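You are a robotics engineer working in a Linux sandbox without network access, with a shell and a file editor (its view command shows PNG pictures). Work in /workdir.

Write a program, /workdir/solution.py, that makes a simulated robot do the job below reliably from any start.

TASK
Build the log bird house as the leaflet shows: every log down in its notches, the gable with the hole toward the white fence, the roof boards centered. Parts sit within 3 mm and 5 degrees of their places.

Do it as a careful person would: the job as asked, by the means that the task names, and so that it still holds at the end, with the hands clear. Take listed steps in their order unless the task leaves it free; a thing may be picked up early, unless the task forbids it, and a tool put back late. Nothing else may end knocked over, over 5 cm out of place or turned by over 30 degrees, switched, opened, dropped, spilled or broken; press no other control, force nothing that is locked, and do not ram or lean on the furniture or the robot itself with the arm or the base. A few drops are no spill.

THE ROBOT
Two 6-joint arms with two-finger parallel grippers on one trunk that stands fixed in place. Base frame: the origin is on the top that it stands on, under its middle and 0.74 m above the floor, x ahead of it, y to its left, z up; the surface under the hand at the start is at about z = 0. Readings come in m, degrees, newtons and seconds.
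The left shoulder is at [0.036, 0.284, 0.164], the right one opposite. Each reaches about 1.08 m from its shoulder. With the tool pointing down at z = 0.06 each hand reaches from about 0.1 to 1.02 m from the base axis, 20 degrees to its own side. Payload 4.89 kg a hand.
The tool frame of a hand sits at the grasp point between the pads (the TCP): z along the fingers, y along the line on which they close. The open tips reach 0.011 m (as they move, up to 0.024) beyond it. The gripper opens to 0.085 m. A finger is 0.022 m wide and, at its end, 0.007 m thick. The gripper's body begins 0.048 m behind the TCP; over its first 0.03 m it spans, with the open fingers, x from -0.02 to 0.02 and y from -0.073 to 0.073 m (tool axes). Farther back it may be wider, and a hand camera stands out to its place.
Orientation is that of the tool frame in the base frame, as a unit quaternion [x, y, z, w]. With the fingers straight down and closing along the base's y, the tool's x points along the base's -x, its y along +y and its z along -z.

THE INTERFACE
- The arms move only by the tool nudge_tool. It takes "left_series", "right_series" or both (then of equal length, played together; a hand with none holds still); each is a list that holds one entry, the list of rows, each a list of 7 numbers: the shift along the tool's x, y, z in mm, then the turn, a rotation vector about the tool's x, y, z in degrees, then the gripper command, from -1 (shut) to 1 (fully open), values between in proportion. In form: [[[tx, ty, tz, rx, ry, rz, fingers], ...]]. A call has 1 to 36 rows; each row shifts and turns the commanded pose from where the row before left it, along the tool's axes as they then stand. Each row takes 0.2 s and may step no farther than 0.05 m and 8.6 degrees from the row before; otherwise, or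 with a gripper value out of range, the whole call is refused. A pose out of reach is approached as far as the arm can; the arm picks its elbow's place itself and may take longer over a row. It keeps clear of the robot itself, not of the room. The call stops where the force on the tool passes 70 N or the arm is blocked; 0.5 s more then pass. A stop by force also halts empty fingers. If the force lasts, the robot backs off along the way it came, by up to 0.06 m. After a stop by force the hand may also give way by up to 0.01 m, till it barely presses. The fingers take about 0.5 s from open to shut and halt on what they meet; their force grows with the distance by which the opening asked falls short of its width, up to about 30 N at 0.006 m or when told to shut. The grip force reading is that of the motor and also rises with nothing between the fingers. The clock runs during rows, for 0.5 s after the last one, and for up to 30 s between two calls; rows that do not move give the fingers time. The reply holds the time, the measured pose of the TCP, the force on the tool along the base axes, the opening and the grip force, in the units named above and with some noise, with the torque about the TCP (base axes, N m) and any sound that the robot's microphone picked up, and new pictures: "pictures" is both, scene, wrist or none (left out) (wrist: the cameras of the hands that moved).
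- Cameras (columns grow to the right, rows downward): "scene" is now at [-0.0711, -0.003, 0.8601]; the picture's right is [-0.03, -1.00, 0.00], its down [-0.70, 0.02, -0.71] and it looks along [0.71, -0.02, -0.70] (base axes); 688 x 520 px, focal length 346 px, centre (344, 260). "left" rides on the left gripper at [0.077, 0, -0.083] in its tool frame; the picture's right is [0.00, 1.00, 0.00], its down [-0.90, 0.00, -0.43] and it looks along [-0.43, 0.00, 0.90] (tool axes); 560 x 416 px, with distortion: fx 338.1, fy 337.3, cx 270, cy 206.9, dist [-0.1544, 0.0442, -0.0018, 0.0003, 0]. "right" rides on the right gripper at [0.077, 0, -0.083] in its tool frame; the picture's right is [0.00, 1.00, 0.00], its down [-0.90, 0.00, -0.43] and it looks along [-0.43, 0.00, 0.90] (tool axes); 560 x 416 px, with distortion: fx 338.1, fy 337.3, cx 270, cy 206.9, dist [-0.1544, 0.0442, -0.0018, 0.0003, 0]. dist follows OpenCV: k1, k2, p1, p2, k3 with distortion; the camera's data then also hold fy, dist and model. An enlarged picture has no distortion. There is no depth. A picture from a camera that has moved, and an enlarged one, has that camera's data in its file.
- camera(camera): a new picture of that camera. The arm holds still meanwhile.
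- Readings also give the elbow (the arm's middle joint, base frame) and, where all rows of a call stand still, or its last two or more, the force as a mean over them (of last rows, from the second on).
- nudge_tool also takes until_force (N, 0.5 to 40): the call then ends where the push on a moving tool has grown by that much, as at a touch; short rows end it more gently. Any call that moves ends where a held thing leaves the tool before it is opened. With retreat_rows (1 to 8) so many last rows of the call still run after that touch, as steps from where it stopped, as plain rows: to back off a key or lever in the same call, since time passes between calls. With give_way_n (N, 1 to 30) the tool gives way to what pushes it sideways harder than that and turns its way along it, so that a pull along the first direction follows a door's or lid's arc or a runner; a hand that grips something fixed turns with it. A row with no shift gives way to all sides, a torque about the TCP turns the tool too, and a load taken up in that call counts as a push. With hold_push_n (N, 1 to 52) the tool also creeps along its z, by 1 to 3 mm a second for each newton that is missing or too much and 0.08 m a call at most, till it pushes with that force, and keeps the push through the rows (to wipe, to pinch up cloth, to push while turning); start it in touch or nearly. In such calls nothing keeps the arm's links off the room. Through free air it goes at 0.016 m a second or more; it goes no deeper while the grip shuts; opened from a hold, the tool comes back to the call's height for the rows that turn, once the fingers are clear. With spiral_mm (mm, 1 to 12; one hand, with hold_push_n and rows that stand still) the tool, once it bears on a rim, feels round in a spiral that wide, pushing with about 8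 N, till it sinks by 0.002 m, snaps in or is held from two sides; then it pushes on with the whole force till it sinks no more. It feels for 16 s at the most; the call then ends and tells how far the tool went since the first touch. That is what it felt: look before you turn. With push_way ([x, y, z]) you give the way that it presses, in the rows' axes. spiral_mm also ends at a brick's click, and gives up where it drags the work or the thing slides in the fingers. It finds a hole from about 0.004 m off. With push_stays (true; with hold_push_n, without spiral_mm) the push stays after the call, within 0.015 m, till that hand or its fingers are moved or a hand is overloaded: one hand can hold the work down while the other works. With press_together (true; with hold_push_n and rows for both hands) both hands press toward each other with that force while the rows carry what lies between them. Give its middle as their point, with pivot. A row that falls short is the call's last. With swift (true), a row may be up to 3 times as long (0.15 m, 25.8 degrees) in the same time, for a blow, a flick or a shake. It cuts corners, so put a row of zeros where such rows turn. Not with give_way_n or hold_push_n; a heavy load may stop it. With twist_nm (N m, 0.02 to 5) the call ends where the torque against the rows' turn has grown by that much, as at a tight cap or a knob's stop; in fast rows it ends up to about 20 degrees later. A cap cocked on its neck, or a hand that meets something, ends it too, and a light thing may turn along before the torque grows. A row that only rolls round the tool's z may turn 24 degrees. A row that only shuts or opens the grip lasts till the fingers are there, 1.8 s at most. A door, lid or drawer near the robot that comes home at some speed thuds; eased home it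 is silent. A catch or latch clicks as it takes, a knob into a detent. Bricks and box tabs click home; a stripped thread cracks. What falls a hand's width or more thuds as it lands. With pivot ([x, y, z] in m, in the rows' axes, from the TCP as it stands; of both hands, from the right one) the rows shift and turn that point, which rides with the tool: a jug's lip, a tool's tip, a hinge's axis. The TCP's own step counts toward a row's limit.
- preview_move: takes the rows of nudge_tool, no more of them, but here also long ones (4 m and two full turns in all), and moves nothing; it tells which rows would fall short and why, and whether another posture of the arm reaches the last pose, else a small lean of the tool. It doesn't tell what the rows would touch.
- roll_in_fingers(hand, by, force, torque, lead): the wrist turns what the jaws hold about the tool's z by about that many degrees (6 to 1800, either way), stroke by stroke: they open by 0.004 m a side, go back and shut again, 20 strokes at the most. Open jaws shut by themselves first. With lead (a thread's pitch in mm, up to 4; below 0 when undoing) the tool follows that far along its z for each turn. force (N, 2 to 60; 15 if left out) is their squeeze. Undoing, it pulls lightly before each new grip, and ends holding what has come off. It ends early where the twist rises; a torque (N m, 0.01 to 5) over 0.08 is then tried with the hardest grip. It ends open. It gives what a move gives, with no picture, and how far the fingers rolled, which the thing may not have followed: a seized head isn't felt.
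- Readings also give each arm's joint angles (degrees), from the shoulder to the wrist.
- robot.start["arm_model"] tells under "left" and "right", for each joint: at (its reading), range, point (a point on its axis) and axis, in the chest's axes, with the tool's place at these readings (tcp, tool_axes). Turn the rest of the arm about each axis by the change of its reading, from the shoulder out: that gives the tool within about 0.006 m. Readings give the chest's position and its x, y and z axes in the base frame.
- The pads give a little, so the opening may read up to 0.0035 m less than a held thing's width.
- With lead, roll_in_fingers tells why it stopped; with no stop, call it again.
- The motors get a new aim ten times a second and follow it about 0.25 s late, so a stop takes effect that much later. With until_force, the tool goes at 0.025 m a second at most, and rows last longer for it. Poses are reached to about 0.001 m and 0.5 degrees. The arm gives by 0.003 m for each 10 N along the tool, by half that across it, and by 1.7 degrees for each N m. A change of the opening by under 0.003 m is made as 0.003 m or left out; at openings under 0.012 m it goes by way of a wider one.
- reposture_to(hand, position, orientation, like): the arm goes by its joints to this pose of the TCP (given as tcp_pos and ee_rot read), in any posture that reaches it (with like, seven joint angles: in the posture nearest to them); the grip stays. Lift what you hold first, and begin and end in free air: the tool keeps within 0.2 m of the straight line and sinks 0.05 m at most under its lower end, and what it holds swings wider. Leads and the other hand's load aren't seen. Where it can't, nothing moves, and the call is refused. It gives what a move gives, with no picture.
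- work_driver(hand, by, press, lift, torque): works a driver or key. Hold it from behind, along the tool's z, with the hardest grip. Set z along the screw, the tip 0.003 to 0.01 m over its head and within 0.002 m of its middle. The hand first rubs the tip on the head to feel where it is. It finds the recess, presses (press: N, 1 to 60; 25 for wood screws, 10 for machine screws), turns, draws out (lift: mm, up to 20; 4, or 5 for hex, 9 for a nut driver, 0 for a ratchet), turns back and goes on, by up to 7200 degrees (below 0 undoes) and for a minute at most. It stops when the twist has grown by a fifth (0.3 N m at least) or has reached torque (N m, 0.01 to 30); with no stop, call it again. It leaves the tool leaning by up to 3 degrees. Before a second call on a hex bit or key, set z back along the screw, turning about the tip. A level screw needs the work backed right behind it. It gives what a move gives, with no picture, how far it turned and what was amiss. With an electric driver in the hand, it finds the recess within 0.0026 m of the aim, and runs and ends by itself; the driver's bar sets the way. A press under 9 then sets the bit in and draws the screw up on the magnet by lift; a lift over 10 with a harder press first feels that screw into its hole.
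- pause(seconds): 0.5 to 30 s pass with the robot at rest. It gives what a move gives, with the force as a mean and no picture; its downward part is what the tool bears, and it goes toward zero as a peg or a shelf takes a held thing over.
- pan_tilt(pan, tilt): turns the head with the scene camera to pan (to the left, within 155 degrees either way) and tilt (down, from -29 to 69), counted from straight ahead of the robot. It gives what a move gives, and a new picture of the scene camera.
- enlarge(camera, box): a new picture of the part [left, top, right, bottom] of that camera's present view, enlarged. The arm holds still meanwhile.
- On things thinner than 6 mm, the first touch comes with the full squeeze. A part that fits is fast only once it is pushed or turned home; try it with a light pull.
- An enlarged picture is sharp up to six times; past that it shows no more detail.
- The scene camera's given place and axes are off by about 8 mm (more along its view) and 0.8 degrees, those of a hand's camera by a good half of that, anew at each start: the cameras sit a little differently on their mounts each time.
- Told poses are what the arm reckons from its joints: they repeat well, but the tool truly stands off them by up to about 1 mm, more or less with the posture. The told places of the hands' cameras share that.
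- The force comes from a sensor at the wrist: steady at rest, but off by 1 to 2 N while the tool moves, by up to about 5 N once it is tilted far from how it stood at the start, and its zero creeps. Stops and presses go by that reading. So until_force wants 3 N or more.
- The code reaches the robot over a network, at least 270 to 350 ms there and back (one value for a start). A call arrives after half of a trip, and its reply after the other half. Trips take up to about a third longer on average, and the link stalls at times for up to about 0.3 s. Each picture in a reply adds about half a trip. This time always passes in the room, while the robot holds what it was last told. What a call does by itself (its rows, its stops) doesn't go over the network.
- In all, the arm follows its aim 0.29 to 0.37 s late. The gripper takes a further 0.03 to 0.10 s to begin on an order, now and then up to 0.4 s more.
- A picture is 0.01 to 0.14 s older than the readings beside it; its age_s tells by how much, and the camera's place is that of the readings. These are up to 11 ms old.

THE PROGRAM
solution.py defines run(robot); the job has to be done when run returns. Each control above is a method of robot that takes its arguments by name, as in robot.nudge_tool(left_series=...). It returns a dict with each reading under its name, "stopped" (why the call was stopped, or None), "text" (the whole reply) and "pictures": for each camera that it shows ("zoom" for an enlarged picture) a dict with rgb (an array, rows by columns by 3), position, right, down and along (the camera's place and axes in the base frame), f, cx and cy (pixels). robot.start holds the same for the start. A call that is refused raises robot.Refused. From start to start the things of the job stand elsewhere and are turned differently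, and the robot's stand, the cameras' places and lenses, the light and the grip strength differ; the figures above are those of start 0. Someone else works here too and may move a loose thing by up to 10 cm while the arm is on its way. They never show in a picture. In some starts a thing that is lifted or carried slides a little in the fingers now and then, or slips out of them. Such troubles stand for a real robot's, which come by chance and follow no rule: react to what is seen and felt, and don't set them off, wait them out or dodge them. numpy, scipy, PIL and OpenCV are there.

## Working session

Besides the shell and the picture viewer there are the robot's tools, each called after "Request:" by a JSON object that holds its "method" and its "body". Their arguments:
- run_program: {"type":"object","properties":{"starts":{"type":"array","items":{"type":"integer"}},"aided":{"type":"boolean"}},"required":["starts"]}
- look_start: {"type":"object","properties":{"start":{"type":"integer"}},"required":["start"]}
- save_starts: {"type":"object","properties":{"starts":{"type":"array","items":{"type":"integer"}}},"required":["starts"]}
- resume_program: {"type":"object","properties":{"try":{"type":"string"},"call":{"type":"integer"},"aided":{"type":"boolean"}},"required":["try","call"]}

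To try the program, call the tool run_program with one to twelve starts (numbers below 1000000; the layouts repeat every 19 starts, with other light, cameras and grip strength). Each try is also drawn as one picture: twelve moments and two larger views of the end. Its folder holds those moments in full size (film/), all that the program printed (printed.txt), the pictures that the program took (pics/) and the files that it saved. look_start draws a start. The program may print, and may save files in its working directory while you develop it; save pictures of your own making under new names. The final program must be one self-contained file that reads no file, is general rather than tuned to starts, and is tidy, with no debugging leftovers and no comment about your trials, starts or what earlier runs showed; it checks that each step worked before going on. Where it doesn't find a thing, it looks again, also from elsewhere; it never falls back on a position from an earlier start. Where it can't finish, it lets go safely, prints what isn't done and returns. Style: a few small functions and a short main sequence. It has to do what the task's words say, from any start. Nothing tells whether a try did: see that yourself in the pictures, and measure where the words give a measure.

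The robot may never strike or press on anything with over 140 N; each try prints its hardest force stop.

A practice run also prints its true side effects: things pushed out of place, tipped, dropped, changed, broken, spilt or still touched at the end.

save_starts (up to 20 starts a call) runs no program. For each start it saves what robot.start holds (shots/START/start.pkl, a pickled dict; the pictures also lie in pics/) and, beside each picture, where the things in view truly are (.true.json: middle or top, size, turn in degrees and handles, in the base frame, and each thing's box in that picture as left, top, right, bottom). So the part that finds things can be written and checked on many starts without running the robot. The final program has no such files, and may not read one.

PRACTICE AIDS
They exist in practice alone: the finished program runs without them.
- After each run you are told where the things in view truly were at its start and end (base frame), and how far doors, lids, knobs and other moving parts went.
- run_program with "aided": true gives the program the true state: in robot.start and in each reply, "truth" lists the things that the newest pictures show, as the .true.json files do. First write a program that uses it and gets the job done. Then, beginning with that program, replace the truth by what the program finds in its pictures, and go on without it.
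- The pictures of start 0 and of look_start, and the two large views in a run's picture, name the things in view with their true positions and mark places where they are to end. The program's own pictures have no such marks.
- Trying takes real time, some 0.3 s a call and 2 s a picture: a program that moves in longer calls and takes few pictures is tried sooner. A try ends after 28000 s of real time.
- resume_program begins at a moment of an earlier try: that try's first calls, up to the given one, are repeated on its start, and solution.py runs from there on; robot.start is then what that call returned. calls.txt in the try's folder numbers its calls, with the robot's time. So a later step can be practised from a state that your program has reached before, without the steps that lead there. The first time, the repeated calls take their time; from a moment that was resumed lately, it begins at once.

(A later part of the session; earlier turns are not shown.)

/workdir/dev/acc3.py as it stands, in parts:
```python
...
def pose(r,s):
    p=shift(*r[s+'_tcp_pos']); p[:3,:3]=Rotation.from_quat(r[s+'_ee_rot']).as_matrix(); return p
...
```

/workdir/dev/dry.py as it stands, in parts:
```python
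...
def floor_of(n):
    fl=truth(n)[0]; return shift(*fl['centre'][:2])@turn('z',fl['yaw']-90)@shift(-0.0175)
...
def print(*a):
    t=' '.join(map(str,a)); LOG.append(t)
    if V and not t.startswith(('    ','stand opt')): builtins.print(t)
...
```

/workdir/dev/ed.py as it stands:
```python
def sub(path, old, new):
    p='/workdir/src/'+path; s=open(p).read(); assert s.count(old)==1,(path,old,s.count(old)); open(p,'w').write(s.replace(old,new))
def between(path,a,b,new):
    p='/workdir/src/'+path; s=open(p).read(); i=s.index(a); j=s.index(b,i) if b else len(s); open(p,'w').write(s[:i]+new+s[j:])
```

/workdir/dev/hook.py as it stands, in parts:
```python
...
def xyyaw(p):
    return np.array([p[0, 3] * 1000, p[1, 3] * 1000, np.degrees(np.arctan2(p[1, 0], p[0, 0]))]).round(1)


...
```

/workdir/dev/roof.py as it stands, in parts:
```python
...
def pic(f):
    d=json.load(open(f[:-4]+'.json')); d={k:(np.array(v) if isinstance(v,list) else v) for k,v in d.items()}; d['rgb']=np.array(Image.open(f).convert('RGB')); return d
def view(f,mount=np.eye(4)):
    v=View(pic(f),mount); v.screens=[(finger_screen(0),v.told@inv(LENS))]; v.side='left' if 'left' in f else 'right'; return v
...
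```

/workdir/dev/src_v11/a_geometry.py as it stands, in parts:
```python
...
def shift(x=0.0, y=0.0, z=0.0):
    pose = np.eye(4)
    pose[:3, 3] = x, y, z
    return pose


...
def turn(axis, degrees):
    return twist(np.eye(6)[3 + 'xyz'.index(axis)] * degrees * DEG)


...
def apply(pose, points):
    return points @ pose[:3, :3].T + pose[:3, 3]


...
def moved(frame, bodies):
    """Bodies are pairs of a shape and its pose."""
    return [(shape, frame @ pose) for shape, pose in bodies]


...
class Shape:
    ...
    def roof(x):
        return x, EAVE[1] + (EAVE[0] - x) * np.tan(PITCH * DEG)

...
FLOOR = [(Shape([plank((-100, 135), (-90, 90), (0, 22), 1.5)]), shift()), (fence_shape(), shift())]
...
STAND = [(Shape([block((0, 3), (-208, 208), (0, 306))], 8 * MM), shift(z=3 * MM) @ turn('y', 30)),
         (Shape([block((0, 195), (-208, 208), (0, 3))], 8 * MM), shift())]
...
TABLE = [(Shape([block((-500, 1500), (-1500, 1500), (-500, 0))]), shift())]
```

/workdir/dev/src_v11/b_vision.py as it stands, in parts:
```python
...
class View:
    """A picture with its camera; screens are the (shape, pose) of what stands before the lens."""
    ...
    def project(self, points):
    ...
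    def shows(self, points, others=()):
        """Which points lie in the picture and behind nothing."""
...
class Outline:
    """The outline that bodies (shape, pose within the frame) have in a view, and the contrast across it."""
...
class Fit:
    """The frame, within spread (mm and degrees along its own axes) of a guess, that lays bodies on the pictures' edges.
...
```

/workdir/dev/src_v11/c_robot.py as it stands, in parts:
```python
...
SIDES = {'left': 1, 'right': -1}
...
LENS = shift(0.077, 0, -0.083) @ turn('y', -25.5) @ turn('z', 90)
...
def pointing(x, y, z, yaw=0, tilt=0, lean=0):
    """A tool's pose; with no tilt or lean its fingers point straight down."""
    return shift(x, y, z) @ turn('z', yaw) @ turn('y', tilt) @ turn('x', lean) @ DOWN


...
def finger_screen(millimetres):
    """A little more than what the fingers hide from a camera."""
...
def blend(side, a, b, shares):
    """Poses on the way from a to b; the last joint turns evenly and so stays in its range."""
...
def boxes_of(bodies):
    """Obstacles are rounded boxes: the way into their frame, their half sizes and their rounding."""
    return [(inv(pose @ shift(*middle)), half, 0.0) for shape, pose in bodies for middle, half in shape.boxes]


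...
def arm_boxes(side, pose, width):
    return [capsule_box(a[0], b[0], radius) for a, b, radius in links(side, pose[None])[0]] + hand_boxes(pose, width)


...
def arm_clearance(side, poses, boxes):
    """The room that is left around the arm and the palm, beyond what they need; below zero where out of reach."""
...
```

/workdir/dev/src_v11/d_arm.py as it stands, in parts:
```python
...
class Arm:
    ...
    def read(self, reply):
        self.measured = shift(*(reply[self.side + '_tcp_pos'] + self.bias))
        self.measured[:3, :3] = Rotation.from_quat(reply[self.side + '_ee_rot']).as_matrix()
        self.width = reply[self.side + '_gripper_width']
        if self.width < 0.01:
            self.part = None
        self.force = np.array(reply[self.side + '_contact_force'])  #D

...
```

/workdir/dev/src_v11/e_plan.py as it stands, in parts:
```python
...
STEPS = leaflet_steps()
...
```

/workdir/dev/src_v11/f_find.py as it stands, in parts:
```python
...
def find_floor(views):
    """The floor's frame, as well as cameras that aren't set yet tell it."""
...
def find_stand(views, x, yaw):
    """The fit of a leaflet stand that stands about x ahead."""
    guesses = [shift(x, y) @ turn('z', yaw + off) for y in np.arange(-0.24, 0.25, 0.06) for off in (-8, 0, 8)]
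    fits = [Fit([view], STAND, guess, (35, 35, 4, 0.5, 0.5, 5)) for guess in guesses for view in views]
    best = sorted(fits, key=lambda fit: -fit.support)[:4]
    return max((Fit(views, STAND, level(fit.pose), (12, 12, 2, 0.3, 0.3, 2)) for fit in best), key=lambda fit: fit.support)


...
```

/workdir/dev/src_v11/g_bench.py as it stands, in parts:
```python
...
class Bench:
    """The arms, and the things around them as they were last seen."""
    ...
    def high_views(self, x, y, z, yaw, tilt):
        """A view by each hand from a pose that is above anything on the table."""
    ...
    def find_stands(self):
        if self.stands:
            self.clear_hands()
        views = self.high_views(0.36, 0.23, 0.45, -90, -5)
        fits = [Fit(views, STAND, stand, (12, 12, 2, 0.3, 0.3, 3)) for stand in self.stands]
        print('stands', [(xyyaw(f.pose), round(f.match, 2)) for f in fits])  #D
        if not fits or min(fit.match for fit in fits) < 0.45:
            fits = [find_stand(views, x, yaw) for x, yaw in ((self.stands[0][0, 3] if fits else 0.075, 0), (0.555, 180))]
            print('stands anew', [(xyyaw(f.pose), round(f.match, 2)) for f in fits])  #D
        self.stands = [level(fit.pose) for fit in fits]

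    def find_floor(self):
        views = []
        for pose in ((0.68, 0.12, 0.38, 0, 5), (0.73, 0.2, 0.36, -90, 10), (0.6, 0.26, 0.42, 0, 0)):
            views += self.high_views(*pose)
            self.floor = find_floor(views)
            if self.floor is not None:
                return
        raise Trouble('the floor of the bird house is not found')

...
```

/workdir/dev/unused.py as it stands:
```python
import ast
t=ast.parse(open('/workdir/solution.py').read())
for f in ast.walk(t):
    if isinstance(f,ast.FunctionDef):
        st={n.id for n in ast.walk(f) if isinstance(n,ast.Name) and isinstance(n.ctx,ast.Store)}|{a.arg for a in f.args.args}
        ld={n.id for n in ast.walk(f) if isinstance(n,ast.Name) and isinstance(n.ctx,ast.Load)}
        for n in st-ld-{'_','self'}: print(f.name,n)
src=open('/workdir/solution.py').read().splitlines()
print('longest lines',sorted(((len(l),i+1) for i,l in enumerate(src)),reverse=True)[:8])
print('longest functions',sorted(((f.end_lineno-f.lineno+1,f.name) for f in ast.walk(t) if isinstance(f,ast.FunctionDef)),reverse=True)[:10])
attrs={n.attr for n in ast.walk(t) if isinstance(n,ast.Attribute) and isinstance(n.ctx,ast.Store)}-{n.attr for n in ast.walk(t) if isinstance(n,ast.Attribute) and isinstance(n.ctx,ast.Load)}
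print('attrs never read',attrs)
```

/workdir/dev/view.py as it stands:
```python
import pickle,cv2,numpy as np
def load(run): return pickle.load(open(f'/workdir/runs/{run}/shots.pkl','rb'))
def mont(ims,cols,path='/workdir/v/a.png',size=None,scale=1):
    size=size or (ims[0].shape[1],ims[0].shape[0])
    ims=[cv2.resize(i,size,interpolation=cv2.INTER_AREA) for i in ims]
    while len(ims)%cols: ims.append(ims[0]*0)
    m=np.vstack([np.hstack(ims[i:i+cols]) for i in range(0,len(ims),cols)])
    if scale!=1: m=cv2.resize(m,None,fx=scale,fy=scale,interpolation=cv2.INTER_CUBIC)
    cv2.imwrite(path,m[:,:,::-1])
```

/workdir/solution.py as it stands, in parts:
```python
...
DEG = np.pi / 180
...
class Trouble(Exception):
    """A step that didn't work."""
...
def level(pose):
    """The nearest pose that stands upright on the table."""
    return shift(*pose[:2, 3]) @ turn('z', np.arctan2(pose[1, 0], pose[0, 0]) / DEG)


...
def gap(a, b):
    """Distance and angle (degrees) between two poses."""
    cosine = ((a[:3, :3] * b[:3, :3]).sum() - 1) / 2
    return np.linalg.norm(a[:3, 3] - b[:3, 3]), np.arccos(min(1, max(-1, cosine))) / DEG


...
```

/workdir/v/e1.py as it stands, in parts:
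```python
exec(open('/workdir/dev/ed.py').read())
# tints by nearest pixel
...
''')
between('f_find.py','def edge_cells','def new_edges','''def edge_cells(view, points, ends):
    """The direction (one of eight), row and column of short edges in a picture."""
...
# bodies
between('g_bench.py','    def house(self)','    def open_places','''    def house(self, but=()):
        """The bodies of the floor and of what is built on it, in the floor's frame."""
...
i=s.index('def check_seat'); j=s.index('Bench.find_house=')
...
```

View /workdir/v/a.png

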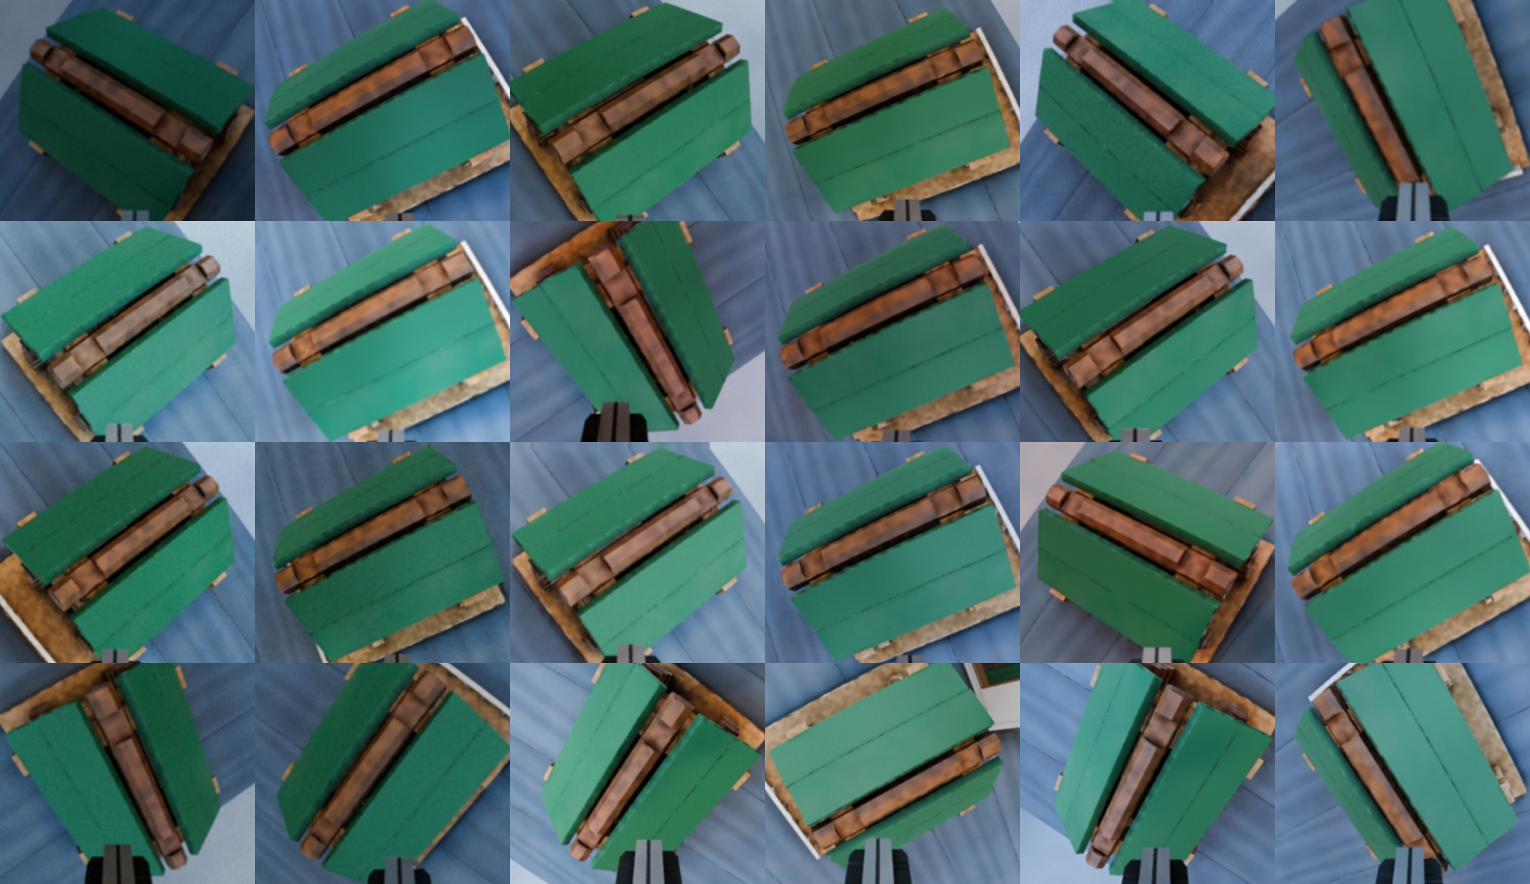

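```bash
cd /workdir && cat > dev/chk.py <<'E'
# true end places (typed from a reply): start: floor x y yaw | kind x y z yaw ...
import sys,numpy as np
P={'s':[(x,0,z,90) for x in(60,-60) for z in(33,55,77)],'l':[(0,y,z,0) for y in(45,-45) for z in(44,66,88)]+[(0,0,146,0)],'E':[(60,0,118.5,90)],'P':[(-60,0,118.5,90)],
   'b':[(0,s*y,z,90) for s in(1,-1) for y,z in((61.7,116.1),(31.8,139.5))]}
for line in open(sys.argv[1]):
    n,rest=line.split(':'); items=[i.split() for i in rest.split(';')]; fx,fy,yaw=map(float,items[0]); a=np.radians(yaw-90); R=np.array([[np.cos(a),-np.sin(a)],[np.sin(a),np.cos(a)]])
    used=set(); worst=(0,0)
    for k,*v in items[1:]:
        x,y,z,t=map(float,v); q=np.r_[R.T@[x-fx,y-fy]+(17.5,0),z]; d=[np.linalg.norm(q-p[:3]) for p in P[k]]; i=int(np.argmin(d)); used.add((k,i))
        worst=max(worst[0],d[i]),max(worst[1],abs((t-(yaw-90)-P[k][i][3]+90)%180-90))
    print(n,len(items)-1,'listed, in',len(used),'places; worst %.1f mm %.0f deg; unlisted'%worst,[(k,P[k][i][:3]) for k in 'slEP' for i in range(len(P[k])) if (k,i) not in used])
E
cat > v/t027.txt <<'E'
5700: 824 31 93; s 746 27 33 -87; s 746 27 55 -87; s 746 26 77 93; s 866 32 77 93; s 866 32 33 93; s 865 32 55 93; l 804 74 44 -177; l 803 74 88 -177; l 808 -15 88 -177; l 806 29 146 -177; l 803 74 66 -177; l 808 -16 66 3; l 808 -16 44 2; E 865 32 118 -87; P 746 27 118 93
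5701: 877 27 87; s 800 30 33 -93; s 800 30 55 -93; s 920 24 55 -93; s 800 30 77 87; s 919 24 33 -93; l 857 -18 44 177; l 857 -18 66 177; l 860 27 146 177; l 863 72 66 -3; l 862 73 88 177; l 858 -18 88 -3; l 862 72 44 177; E 920 25 118 -93; P 800 31 118 -93; b 857 -34 116 87
5702: 839 34 -95; s 917 27 33 86; s 797 38 77 85; s 917 27 77 86; s 797 37 33 -95; s 917 27 55 86; s 797 37 55 85; l 853 -13 44 175; l 857 33 146 175; l 861 77 88 175; l 853 -13 66 -4; l 853 -13 88 -5; l 860 78 66 175; l 861 77 44 175; E 797 37 118 -96; P 917 27 118 85
5703: 837 49 92; s 759 47 33 91; s 879 51 33 -89; s 879 51 55 91; s 760 47 77 -88; s 880 51 77 -89; s 760 47 55 -88; l 818 94 44 2; l 821 4 66 -179; l 821 4 88 -179; l 819 94 88 -179; l 820 49 146 1; l 819 94 66 1; l 820 4 44 2; E 880 51 118 92; P 760 48 118 91
5704: 854 -30 89; s 777 -28 33 89; s 897 -31 55 89; s 897 -31 33 -92; s 777 -28 55 89; s 897 -30 77 -91; s 777 -28 77 -91; l 838 15 44 179; l 837 -29 146 179; l 836 -74 66 178; l 838 16 66 178; l 836 -74 88 179; l 838 16 88 -1; l 836 -75 44 179; E 898 -30 118 89; P 777 -28 118 89
5705: 833 30 90; s 875 30 55 -90; s 755 30 33 -90; s 875 30 33 -90; s 755 30 55 -90; s 755 30 77 -90; s 875 29 77 90; l 815 -15 66 180; l 815 75 44 180; l 815 -15 88 -180; l 815 30 146 0; l 814 74 88 0; l 815 75 66 0; l 815 -15 44 180; E 875 29 118 90; P 754 30 118 -90
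5706: 792 9 -88; s 750 8 33 -88; s 750 8 77 92; s 870 11 33 91; s 869 11 77 -88; s 750 8 55 92; s 869 11 55 -88; l 808 55 44 -178; l 811 -36 66 -178; l 811 -35 88 -178; l 810 10 146 2; l 808 55 88 -178; l 809 54 66 -178; l 811 -35 44 -179; E 750 8 118 -88; P 870 12 118 -88
5707: 804 44 90; s 727 44 33 90; s 846 44 33 90; s 847 44 55 90; s 847 44 77 -90; s 727 45 77 -90; s 727 44 55 -90; l 787 89 44 180; l 787 45 146 180; l 787 89 88 179; l 787 -1 66 0; l 787 89 66 0; l 787 -1 88 0; l 787 -1 44 -180; E 847 44 118 -90; P 727 45 118 -90
5708: 812 97 97; s 854 102 33 97; s 735 88 33 97; s 736 88 77 -83; s 855 102 55 97; s 735 88 55 97; s 855 102 77 97; l 790 140 66 -173; l 789 139 44 7; l 801 50 66 -173; l 790 140 88 -173; l 796 96 146 6; l 801 51 88 6; l 800 50 44 -173; E 855 102 118 97; P 736 88 118 97
5709: 870 -22 85; s 793 -15 55 -95; s 793 -16 77 -95; s 913 -25 77 85; s 913 -25 55 -95; s 793 -16 33 -95; s 913 -26 33 -95; l 849 -66 44 175; l 853 -21 146 175; l 849 -65 88 175; l 849 -66 66 175; l 857 24 66 -5; l 857 24 88 175; l 857 24 44 175; E 913 -26 118 85; P 793 -16 118 85
5710: 717 -76 85; s 640 -69 33 85; s 759 -80 55 -95; s 640 -70 77 -95; s 759 -80 77 -95; s 640 -70 55 85; s 760 -80 33 -95; l 700 -75 146 175; l 704 -30 88 175; l 696 -119 44 -5; l 703 -30 66 175; l 696 -120 66 -5; l 696 -119 88 175; l 704 -30 44 -5; E 760 -79 118 -95; P 640 -69 118 -95
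5711: 827 -93 92; s 750 -95 33 -88; s 750 -96 77 -88; s 870 -92 33 92; s 870 -93 77 -88; s 870 -92 55 92; s 750 -96 55 -88; l 808 -49 44 -178; l 812 -139 88 -178; l 811 -139 44 -178; l 811 -139 66 -178; l 809 -49 66 -178; l 809 -50 88 -178; l 811 -94 146 2; E 871 -92 118 92; P 750 -96 118 -88
E
python3 dev/chk.py v/t027.txt; cat dev/mn.py; ls runs/027_start5701/pics | grep png | wc -l; head -5 runs/027_start5701/calls.txt; cat runs/027_start5701/printed.txt
```

```text
5700 15 listed, in 15 places; worst 2.0 mm 1 deg; unlisted []
5701 15 listed, in 15 places; worst 1.4 mm 0 deg; unlisted [('s', (60, 0, 77))]
5702 15 listed, in 15 places; worst 1.0 mm 1 deg; unlisted []
5703 15 listed, in 15 places; worst 1.8 mm 1 deg; unlisted []
5704 15 listed, in 15 places; worst 1.8 mm 1 deg; unlisted []
5705 15 listed, in 15 places; worst 1.8 mm 0 deg; unlisted []
5706 15 listed, in 15 places; worst 1.2 mm 1 deg; unlisted []
5707 15 listed, in 15 places; worst 1.2 mm 1 deg; unlisted []
5708 15 listed, in 15 places; worst 1.8 mm 1 deg; unlisted []
5709 15 listed, in 15 places; worst 1.0 mm 0 deg; unlisted []
5710 15 listed, in 15 places; worst 1.1 mm 0 deg; unlisted []
5711 15 listed, in 15 places; worst 1.7 mm 0 deg; unlisted []
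import sys,glob; sys.path.insert(0,'/workdir/dev')
from view import *
run=sys.argv[1]; ims=[cv2.imread(glob.glob(f'/workdir/runs/{run}/n{int(k):03d}_*.jpg')[0])[:,:,::-1] for k in sys.argv[4:]]
mont(ims,int(sys.argv[2]),scale=float(sys.argv[3]))
146
1 4.6 s nudge_tool
2 5.8 s nudge_tool
3 9.7 s nudge_tool
4 14.8 s nudge_tool
5 15.9 s nudge_tool
Looking again: the part slipped out of the left hand.
The bird house is built.
```

```bash
cd /workdir && cat > dev/one.py <<'E'
exec(open('/workdir/dev/roof.py').read().split('for run in sys.argv')[0])
run='027_start5701'; fs=sorted(glob.glob(f'/workdir/runs/{run}/pics/*_[lr]*.png'),key=lambda f:int(f.split('/')[-1].split('_')[0]))
floor=floor_of(5701); p=STEPS[4][0]; allb=FLOOR+[(q.kind.shape,q.pose) for q in places if q is not p]
rows=[]
for f in fs[len(fs)*6//10:]:
    v=view(f); c=apply(floor@p.pose,np.zeros(3)); d=np.linalg.norm(v.pose[:3,3]-c)
    pts=apply(floor@p.pose,np.array([[x,y,0.0] for x in (-0.07,-0.02,0,0.02,0.07) for y in (-0.0102,0.0102)]))
    if d<0.45: rows.append((v.shows(pts,moved(floor,allb[:len(FLOOR)+11])).sum(),f,v,c))
for n,f,v,c in rows[::max(1,len(rows)//12)][:12]:
    builtins.print(f.split('/')[-1],n); q=v.project(c); im=v.rgb.clip(0,255).astype(np.uint8).copy(); cv2.circle(im,tuple(map(int,q)),4,(0,255,255),1); ims.append(im)
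mont(ims,4,scale=0.65)
E
python3 dev/one.py
```

```text
330_right.png 10
353_right.png 10
365_left.png 9
381_right.png 6
396_right.png 0
416_left.png 8
430_left.png 2
442_left.png 0
455_right.png 10
471_left.png 7
486_left.png 0
498_left.png 10
```

View /workdir/v/a.png

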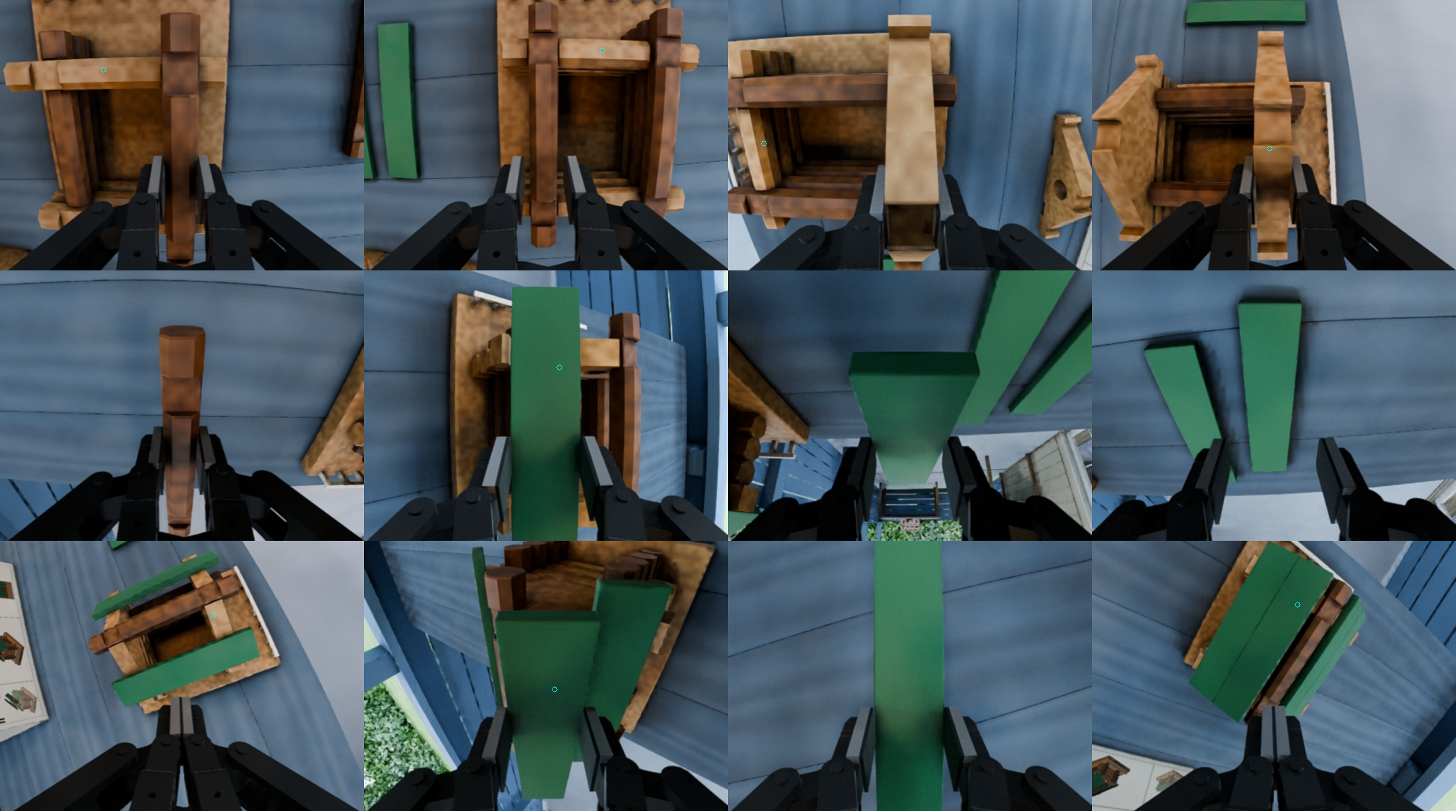

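```bash
cd /workdir && python3 - <<'E'
import glob,re,numpy as np
A=[];B=[]
for f in sorted(glob.glob('runs/02[1-6]_*/out.txt')):
    L=open(f).read().splitlines()
    for i,l in enumerate(L):
        if l.startswith('stands'):
            m=[float(x) for x in re.findall(r'\]\), (?:np\.float\d+\()?([0-9.]+)\)',l)]
            if m: (A if 'anew' in l else B).append((min(m),f.split('/')[1],i,l[:200]))
for n,X in(('anew',A),('again',B)):
    v=np.array([x[0] for x in X]); print(n,len(v),np.percentile(v,[0,1,5,25,50,75]).round(2))
    for x in sorted(X)[:8]: print('   ',x)
E
cat dev/t_stand.py | head -30
```

```text
anew 36 [0.29 0.31 0.4  0.51 0.57 0.65]
    (0.29, '023_start1005', 1, 'stands anew [(array([59. , 19.7,  1.3]), np.float64(0.29)), (array([ 545.7,   13.9, -176.8]), np.float64(0.62))]')
    (0.34, '026_start3801', 1, 'stands anew [(array([64.1, 25.4,  1.9]), np.float64(0.34)), (array([559.1, -58.8, 177.2]), np.float64(0.38))]')
    (0.42, '021_start205', 1, 'stands anew [(array([72.7, 25. ,  0.1]), np.float64(0.42)), (array([583.3,  87.3, 172.1]), np.float64(0.53))]')
    (0.43, '021_start191', 1, 'stands anew [(array([67.5, 41. , -0.5]), np.float64(0.59)), (array([559.3, -64.3, 176.8]), np.float64(0.43))]')
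    (0.46, '021_start194', 1, 'stands anew [(array([ 63.1, -22.9,  -0. ]), np.float64(0.66)), (array([554.8, -37.8, 174.3]), np.float64(0.46))]')
    (0.46, '021_start204', 1, 'stands anew [(array([64. , 32.4,  0.2]), np.float64(0.52)), (array([549. ,  32. , 176.1]), np.float64(0.46))]')
    (0.48, '021_start193', 1, 'stands anew [(array([52.8, 33.4, -0. ]), np.float64(0.49)), (array([ 546.7,  -62.2, -179.4]), np.float64(0.48))]')
    (0.48, '021_start201', 1, 'stands anew [(array([ 64.9, -73.3,   0.7]), np.float64(0.64)), (array([ 553.3,  -55.5, -176.3]), np.float64(0.48))]')
again 200 [0.73 0.74 0.75 0.8  0.82 0.86]
    (0.73, '023_start990', 426, 'stands [(array([60.7, 26.6, -0.2]), np.float64(0.73)), (array([577.3,  72.2, 175.7]), np.float64(0.82))]')
    (0.73, '023_start993', 10, 'stands [(array([59.7, 31.2, -0. ]), np.float64(0.87)), (array([567.8, -57.5, 176.1]), np.float64(0.73))]')
    (0.74, '021_start201', 374, 'stands [(array([ 60.5, -73.5,   0.8]), np.float64(0.88)), (array([ 553.7,  -48.1, -177.3]), np.float64(0.74))]')
    (0.74, '021_start207', 78, 'stands [(array([124.5, 126.4,  -0.2]), np.float64(0.74)), (array([ 536.6,  216.3, -179.9]), np.float64(0.91))]')
    (0.74, '023_start998', 274, 'stands [(array([ 126.3, -124.9,    0. ]), np.float64(0.74)), (array([ 539.4, -218.2,  179.8]), np.float64(0.88))]')
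    (0.74, '026_start3804', 332, 'stands [(array([ 59.7, -27. ,  -0. ]), np.float64(0.74)), (array([553. , -52.5, 173.8]), np.float64(0.77))]')
    (0.74, '026_start3807', 126, 'stands [(array([124.8, 124.1,   0. ]), np.float64(0.74)), (array([539.6, 215.4, 180. ]), np.float64(0.87))]')
    (0.75, '021_start191', 10, 'stands [(array([59.9, 32.4,  0.1]), np.float64(0.81)), (array([556.9, -61.7, 175.7]), np.float64(0.75))]')
exec(open('/workdir/dev/svy.py').read())
exec(open('/workdir/dev/feas2.py').read().split('CB=')[1].join(['CB=','']).split("if __name__")[0])
ims=[]
for n in map(int,sys.argv[1:]):
    V=views_of(f'007_start{n}'); t=time.time()
    S=[V[6],V[15]]
    a=find_stand(S,0.07,(0,)); b=find_stand(S,0.555,(172,180,188)); r=find_rail([V[9]])
    print(n,xyyaw(a.pose),'%.2f'%a.match,CB[n],xyyaw(b.pose),'%.2f'%b.match,LF[n],'rail %.0f %.2f'%(r.pose[1,3]*1000,r.match),'%.1fs'%(time.time()-t))
    if n in(0,7,10,11): ims+=[draw(v,a.outlines+b.outlines,1) for v in S]
mont(ims,4,scale=0.8)
```

```bash
cd /workdir && cat > dev/t_stand2.py <<'E'
exec(open('/workdir/dev/roof.py').read().split('for run in sys.argv')[0])
for run in sys.argv[1:]:
    fs=sorted(glob.glob(f'/workdir/runs/{run}/pics/*_[lr]*.png'),key=lambda f:int(f.split('/')[-1].split('_')[0]))
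    fs=[f for f in fs if int(f.split('/')[-1].split('_')[0])>0][:2]; V=[view(f) for f in fs]; out=[]
    for x,yaw in ((0.075,0),(0.555,180),(0.3,0),(0.8,180)):
        fit=find_stand(V,x,yaw); each=[Fit([v],STAND,fit.pose,(12,12,6,1,1,2)) for v in V]
        out.append('%.2f (%.2f %.2f)'%(fit.match,*[e.match for e in each]))
    builtins.print(run,' | '.join(out),flush=True)
E
R=$(ls runs | grep -E '^02[1367]_'); echo $R | wc -w; export OMP_NUM_THREADS=1; echo $R | tr ' ' '\n' | awk 'NR%2' | xargs python3 dev/t_stand2.py > v/s1.txt 2>&1 &
cd /workdir; export OMP_NUM_THREADS=1; ls runs | grep -E '^02[1367]_' | awk 'NR%2==0' | xargs python3 dev/t_stand2.py > v/s2.txt 2>&1; wait; cat v/s1.txt v/s2.txt
```

```text
48
021_start190 0.68 (0.83 0.94) | 0.64 (0.94 0.82) | 0.48 (0.75 0.37) | 0.25 (0.35 0.22)
021_start192 0.60 (0.86 0.92) | 0.76 (0.89 0.85) | 0.55 (0.76 0.44) | 0.44 (0.45 0.43)
021_start194 0.64 (0.88 0.87) | 0.49 (0.91 0.82) | 0.52 (0.77 0.36) | 0.27 (0.34 0.28)
021_start201 0.65 (0.82 0.83) | 0.50 (0.94 0.84) | 0.58 (0.83 0.38) | 0.34 (0.41 0.37)
021_start204 0.52 (0.85 0.91) | 0.45 (0.94 0.84) | 0.53 (0.80 0.38) | 0.26 (0.29 0.25)
021_start207 0.56 (0.83 0.93) | 0.58 (0.77 0.85) | 0.59 (0.78 0.39) | 0.41 (0.44 0.31)
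023_start1000 0.57 (0.88 0.93) | 0.57 (0.94 0.80) | 0.55 (0.80 0.42) | 0.31 (0.41 0.29)
023_start1004 0.54 (0.76 0.94) | 0.71 (0.95 0.82) | 0.57 (0.76 0.34) | 0.33 (0.40 0.47)
023_start1006 0.49 (0.59 0.89) | 0.55 (0.89 0.84) | 0.48 (0.78 0.27) | 0.36 (0.39 0.33)
023_start990 0.54 (0.77 0.96) | 0.77 (0.88 0.88) | 0.48 (0.75 0.43) | 0.44 (0.43 0.48)
023_start994 0.62 (0.85 0.94) | 0.64 (0.92 0.87) | 0.52 (0.75 0.34) | 0.32 (0.42 0.28)
023_start997 0.52 (0.78 0.86) | 0.53 (0.91 0.81) | 0.51 (0.78 0.31) | 0.33 (0.48 0.34)
026_start3800 0.58 (0.85 0.93) | 0.79 (0.92 0.88) | 0.53 (0.76 0.35) | 0.47 (0.48 0.48)
026_start3802 0.79 (0.87 0.95) | 0.57 (0.88 0.90) | 0.53 (0.37 0.74) | 0.32 (0.44 0.49)
026_start3804 0.53 (0.85 0.86) | 0.66 (0.89 0.83) | 0.52 (0.74 0.36) | 0.40 (0.47 0.45)
026_start3807 0.66 (0.88 0.90) | 0.67 (0.94 0.82) | 0.51 (0.78 0.33) | 0.29 (0.33 0.22)
026_start3811 0.78 (0.93 0.88) | 0.67 (0.91 0.88) | 0.61 (0.80 0.38) | 0.33 (0.40 0.31)
026_start3815 0.55 (0.83 0.93) | 0.70 (0.88 0.86) | 0.59 (0.73 0.42) | 0.36 (0.44 0.36)
027_start5700 0.71 (0.85 0.92) | 0.72 (0.92 0.89) | 0.53 (0.74 0.36) | 0.41 (0.40 0.50)
027_start5702 0.49 (0.60 0.91) | 0.62 (0.91 0.85) | 0.50 (0.78 0.29) | 0.33 (0.45 0.41)
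027_start5704 0.62 (0.81 0.87) | 0.43 (0.92 0.83) | 0.52 (0.76 0.37) | 0.26 (0.28 0.40)
027_start5706 0.54 (0.68 0.94) | 0.59 (0.94 0.86) | 0.51 (0.75 0.41) | 0.31 (0.42 0.25)
027_start5708 0.63 (0.81 0.94) | 0.59 (0.94 0.79) | 0.47 (0.69 0.32) | 0.35 (0.52 0.31)
027_start5710 0.58 (0.92 0.84) | 0.62 (0.92 0.90) | 0.61 (0.49 0.65) | 0.33 (0.55 0.45)
021_start191 0.61 (0.85 0.95) | 0.41 (0.92 0.82) | 0.53 (0.74 0.41) | 0.34 (0.43 0.52)
021_start193 0.49 (0.86 0.90) | 0.50 (0.87 0.78) | 0.51 (0.77 0.37) | 0.28 (0.34 0.36)
021_start198 0.70 (0.82 0.94) | 0.79 (0.95 0.84) | 0.57 (0.81 0.35) | 0.41 (0.42 0.47)
021_start202 0.84 (0.85 0.93) | 0.72 (0.93 0.85) | 0.65 (0.82 0.41) | 0.34 (0.49 0.30)
021_start205 0.42 (0.84 0.93) | 0.53 (0.89 0.87) | 0.46 (0.71 0.40) | 0.35 (0.42 0.30)
021_start208 0.66 (0.73 0.94) | 0.52 (0.92 0.88) | 0.51 (0.37 0.70) | 0.33 (0.27 0.50)
023_start1001 0.68 (0.87 0.95) | 0.67 (0.92 0.87) | 0.53 (0.36 0.72) | 0.37 (0.46 0.49)
023_start1005 0.29 (0.50 0.92) | 0.68 (0.89 0.72) | 0.47 (0.72 0.37) | 0.31 (0.35 0.33)
023_start988 0.62 (0.87 0.94) | 0.80 (0.95 0.86) | 0.58 (0.72 0.39) | 0.43 (0.44 0.51)
023_start993 0.65 (0.84 0.92) | 0.52 (0.89 0.82) | 0.52 (0.74 0.35) | 0.28 (0.37 0.42)
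023_start995 0.66 (0.86 0.92) | 0.76 (0.92 0.84) | 0.62 (0.82 0.48) | 0.23 (0.32 0.24)
023_start998 0.55 (0.92 0.84) | 0.62 (0.93 0.89) | 0.52 (0.48 0.74) | 0.38 (0.57 0.39)
026_start3801 0.34 (0.75 0.93) | 0.37 (0.90 0.80) | 0.44 (0.72 0.41) | 0.30 (0.38 0.53)
026_start3803 0.66 (0.86 0.90) | 0.56 (0.90 0.79) | 0.54 (0.73 0.36) | 0.22 (0.34 0.20)
026_start3805 0.61 (0.73 0.92) | 0.55 (0.91 0.82) | 0.54 (0.70 0.32) | 0.34 (0.41 0.48)
026_start3809 0.59 (0.86 0.87) | 0.65 (0.96 0.83) | 0.61 (0.83 0.41) | 0.41 (0.47 0.52)
026_start3813 0.66 (0.87 0.96) | 0.66 (0.94 0.83) | 0.55 (0.86 0.42) | 0.34 (0.38 0.33)
026_start3817 0.62 (0.87 0.92) | 0.56 (0.94 0.81) | 0.53 (0.72 0.32) | 0.26 (0.35 0.25)
027_start5701 0.73 (0.86 0.94) | 0.58 (0.90 0.84) | 0.51 (0.72 0.44) | 0.42 (0.39 0.49)
027_start5703 0.68 (0.86 0.89) | 0.75 (0.91 0.77) | 0.51 (0.43 0.80) | 0.21 (0.34 0.26)
027_start5705 0.58 (0.77 0.90) | 0.77 (0.90 0.82) | 0.52 (0.76 0.31) | 0.45 (0.43 0.48)
027_start5707 0.38 (0.82 0.93) | 0.42 (0.83 0.67) | 0.52 (0.76 0.45) | 0.33 (0.36 0.35)
027_start5709 0.51 (0.82 0.86) | 0.60 (0.94 0.81) | 0.57 (0.75 0.30) | 0.42 (0.48 0.54)
027_start5711 0.55 (0.74 0.78) | 0.52 (0.92 0.82) | 0.53 (0.40 0.78) | 0.36 (0.44 0.51)
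```

```bash
cd /workdir && cat > dev/t_stand3.py <<'E'
exec(open('/workdir/dev/roof.py').read().split('for run in sys.argv')[0])
fs=sorted(glob.glob('/workdir/runs/027_start5700/pics/*_[lr]*.png')); P=pic(fs[0])
stands=[[shift(x0,y0),shift(x1,y1)@turn('z',180+a)] for x0,y0,x1,y1,a in((0.06,0.03,0.555,0,0),(0.06,-0.075,0.55,-0.06,-5),(0.075,0.07,0.585,0.09,8),(0.125,0.125,0.54,0.22,0),(0.125,-0.125,0.54,-0.22,0))]
for c in [(0.36,0.23,0.45,-90,-5),(0.4,0.3,0.5,-100,0),(0.42,0.28,0.52,-105,0),(0.38,0.18,0.5,-95,-12),(0.45,0.3,0.5,-110,5),(0.4,0.25,0.52,-95,-5),(0.42,0.2,0.52,-100,-12),(0.36,0.3,0.5,-90,0)]:
    rooms=[];seen=[]
    for side,s in SIDES.items():
        rest=pointing(0.48,0.28*s,0.5); T=pointing(c[0],c[1]*s,c[2],c[3]*s,c[4]); way=blend(side,rest,T,np.linspace(0,1,20))
        other=arm_boxes('left' if s<0 else 'right',pointing(0.48,-0.28*s,0.5),0.085)
        for st in stands:
            B=[b for x in st for b in moved(x,STAND)]
            rooms.append(arm_clearance(side,way,boxes_of(B+TABLE)+other).min())
            v=View(P); v.pose=T@LENS; v.screens=[(finger_screen(0),T)]
            seen.append([len(Outline(v,STAND,x,[],5).points) for x in st])
    builtins.print(c,'room',np.min(rooms)*1000,'points',np.array(seen).reshape(2,-1,2).sum(0).T.tolist())
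E
python3 dev/t_stand3.py
```

```text
(0.36, 0.23, 0.45, -90, -5) room 15.264967262744907 points [[500, 493, 482, 405, 405], [426, 415, 433, 284, 284]]
(0.4, 0.3, 0.5, -100, 0) room 7.10571724176407 points [[196, 196, 191, 317, 317], [346, 349, 367, 269, 269]]
(0.42, 0.28, 0.52, -105, 0) room 15.264967262744907 points [[202, 202, 198, 339, 339], [394, 361, 404, 239, 239]]
(0.38, 0.18, 0.5, -95, -12) room 15.264967262744907 points [[399, 328, 527, 460, 460], [550, 460, 484, 343, 343]]
(0.45, 0.3, 0.5, -110, 5) room 15.264967262744907 points [[163, 157, 154, 134, 134], [300, 296, 317, 228, 228]]
(0.4, 0.25, 0.52, -95, -5) room 15.264967262744907 points [[310, 305, 498, 465, 465], [452, 448, 457, 309, 309]]
(0.42, 0.2, 0.52, -100, -12) room 15.264967262744907 points [[394, 383, 379, 486, 486], [540, 428, 479, 320, 320]]
(0.36, 0.3, 0.5, -90, 0) room 6.237754404544832 points [[391, 391, 380, 350, 350], [332, 334, 348, 285, 285]]
```

```bash
cd /workdir && python3 - <<'E'
exec(open('dev/ed.py').read())
sub('f_find.py', '''    """The fit of a leaflet stand that stands about x ahead."""''', '''    """The pose of a leaflet stand that stands about x ahead; None if no view shows one clearly."""''')
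sub('f_find.py', '''    return max((Fit(views, STAND, level(fit.pose), (12, 12, 2, 0.3, 0.3, 2)) for fit in best), key=lambda fit: fit.support)
''', '''    pose = max((Fit(views, STAND, level(fit.pose), (12, 12, 2, 0.3, 0.3, 2)) for fit in best), key=lambda fit: fit.support).pose
    return level(pose) if any(Fit([view], STAND, pose, (12, 12, 6, 1, 1, 2)).match > 0.62 for view in views) else None
''')
between('g_bench.py', "        views = self.high_views(0.36, 0.23, 0.45, -90, -5)\n", "\n    def find_floor(self):", '''        for pose in ((0.36, 0.23, 0.45, -90, -5), (0.42, 0.2, 0.52, -100, -12)):
            views = self.high_views(*pose)
            fits = [Fit(views, STAND, stand, (12, 12, 2, 0.3, 0.3, 3)) for stand in self.stands]
            print('stands', [(xyyaw(f.pose), round(f.match, 2)) for f in fits])  #D
            stands = [level(fit.pose) for fit in fits]
            if not fits or min(fit.match for fit in fits) < 0.45:
                stands = [find_stand(views, x, yaw) for x, yaw in ((stands[0][0, 3] if fits else 0.075, 0), (0.555, 180))]
            if all(stand is not None for stand in stands):
                self.stands = stands
                return
        raise Trouble('the leaflet stands are not found')
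''')
sub('g_bench.py', "(stands[0][0, 3] if fits else 0.075, 0)", "(self.stands[0][0, 3] if fits else 0.075, 0)")
E
python3 dev/build.py && python3 dev/unused.py && sed -n '/def high_views/,/def find_floor/p' solution.py && cp solution.py dev/final_v12.py && cat >> solution.py <<'E'


def run(robot):
    global find_stand
    real, calls = find_stand, itertools.count()
    def failing(views, x, yaw):
        pose = real(views, x, yaw)
        print('stand', None if pose is None else (pose[:2, 3].round(3), round(np.arctan2(pose[1, 0], pose[0, 0]) / DEG, 1),
              [round(Fit([v], STAND, pose, (12, 12, 6, 1, 1, 2)).match, 2) for v in views]))
        return None if next(calls) < 2 else pose
    find_stand = failing
    bench = Bench(robot)
    bench.find_stands()
    print([gap(arm.measured, arm.rest) for arm in bench.arms])
E
```

```text
longest lines [(150, 1335), (149, 746), (148, 1410), (148, 1154), (146, 1059), (143, 1064), (142, 1259), (141, 783)]
longest functions [(30, 'find_loose'), (29, 'put'), (25, 'choose_spot'), (25, 'choose_drag'), (24, 'fill'), (24, 'carry_stand'), (23, 'resting_poses'), (23, 'links'), (22, 'view_of'), (21, 'choose_grasp')]
attrs never read set()
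    def high_views(self, x, y, z, yaw, tilt):
        """A view by each hand from a pose that is above anything on the table."""
        views = []
        for arm in self.arms:
            s, arm.asked = SIDES[arm.side], 0
            arm.follow(shift(z=max(0, z - arm.pose[2, 3])) @ arm.pose, pointing(x, y * s, z, yaw * s, tilt))
            views.append(arm.look())
            arm.follow(arm.rest)
        return views

    def find_stands(self):
        if self.stands:
            self.clear_hands()
        for pose in ((0.36, 0.23, 0.45, -90, -5), (0.42, 0.2, 0.52, -100, -12)):
            views = self.high_views(*pose)
            fits = [Fit(views, STAND, stand, (12, 12, 2, 0.3, 0.3, 3)) for stand in self.stands]
            stands = [level(fit.pose) for fit in fits]
            if not fits or min(fit.match for fit in fits) < 0.45:
                stands = [find_stand(views, x, yaw) for x, yaw in ((self.stands[0][0, 3] if fits else 0.075, 0), (0.555, 180))]
            if all(stand is not None for stand in stands):
                self.stands = stands
                return
        raise Trouble('the leaflet stands are not found')

    def find_floor(self):
```

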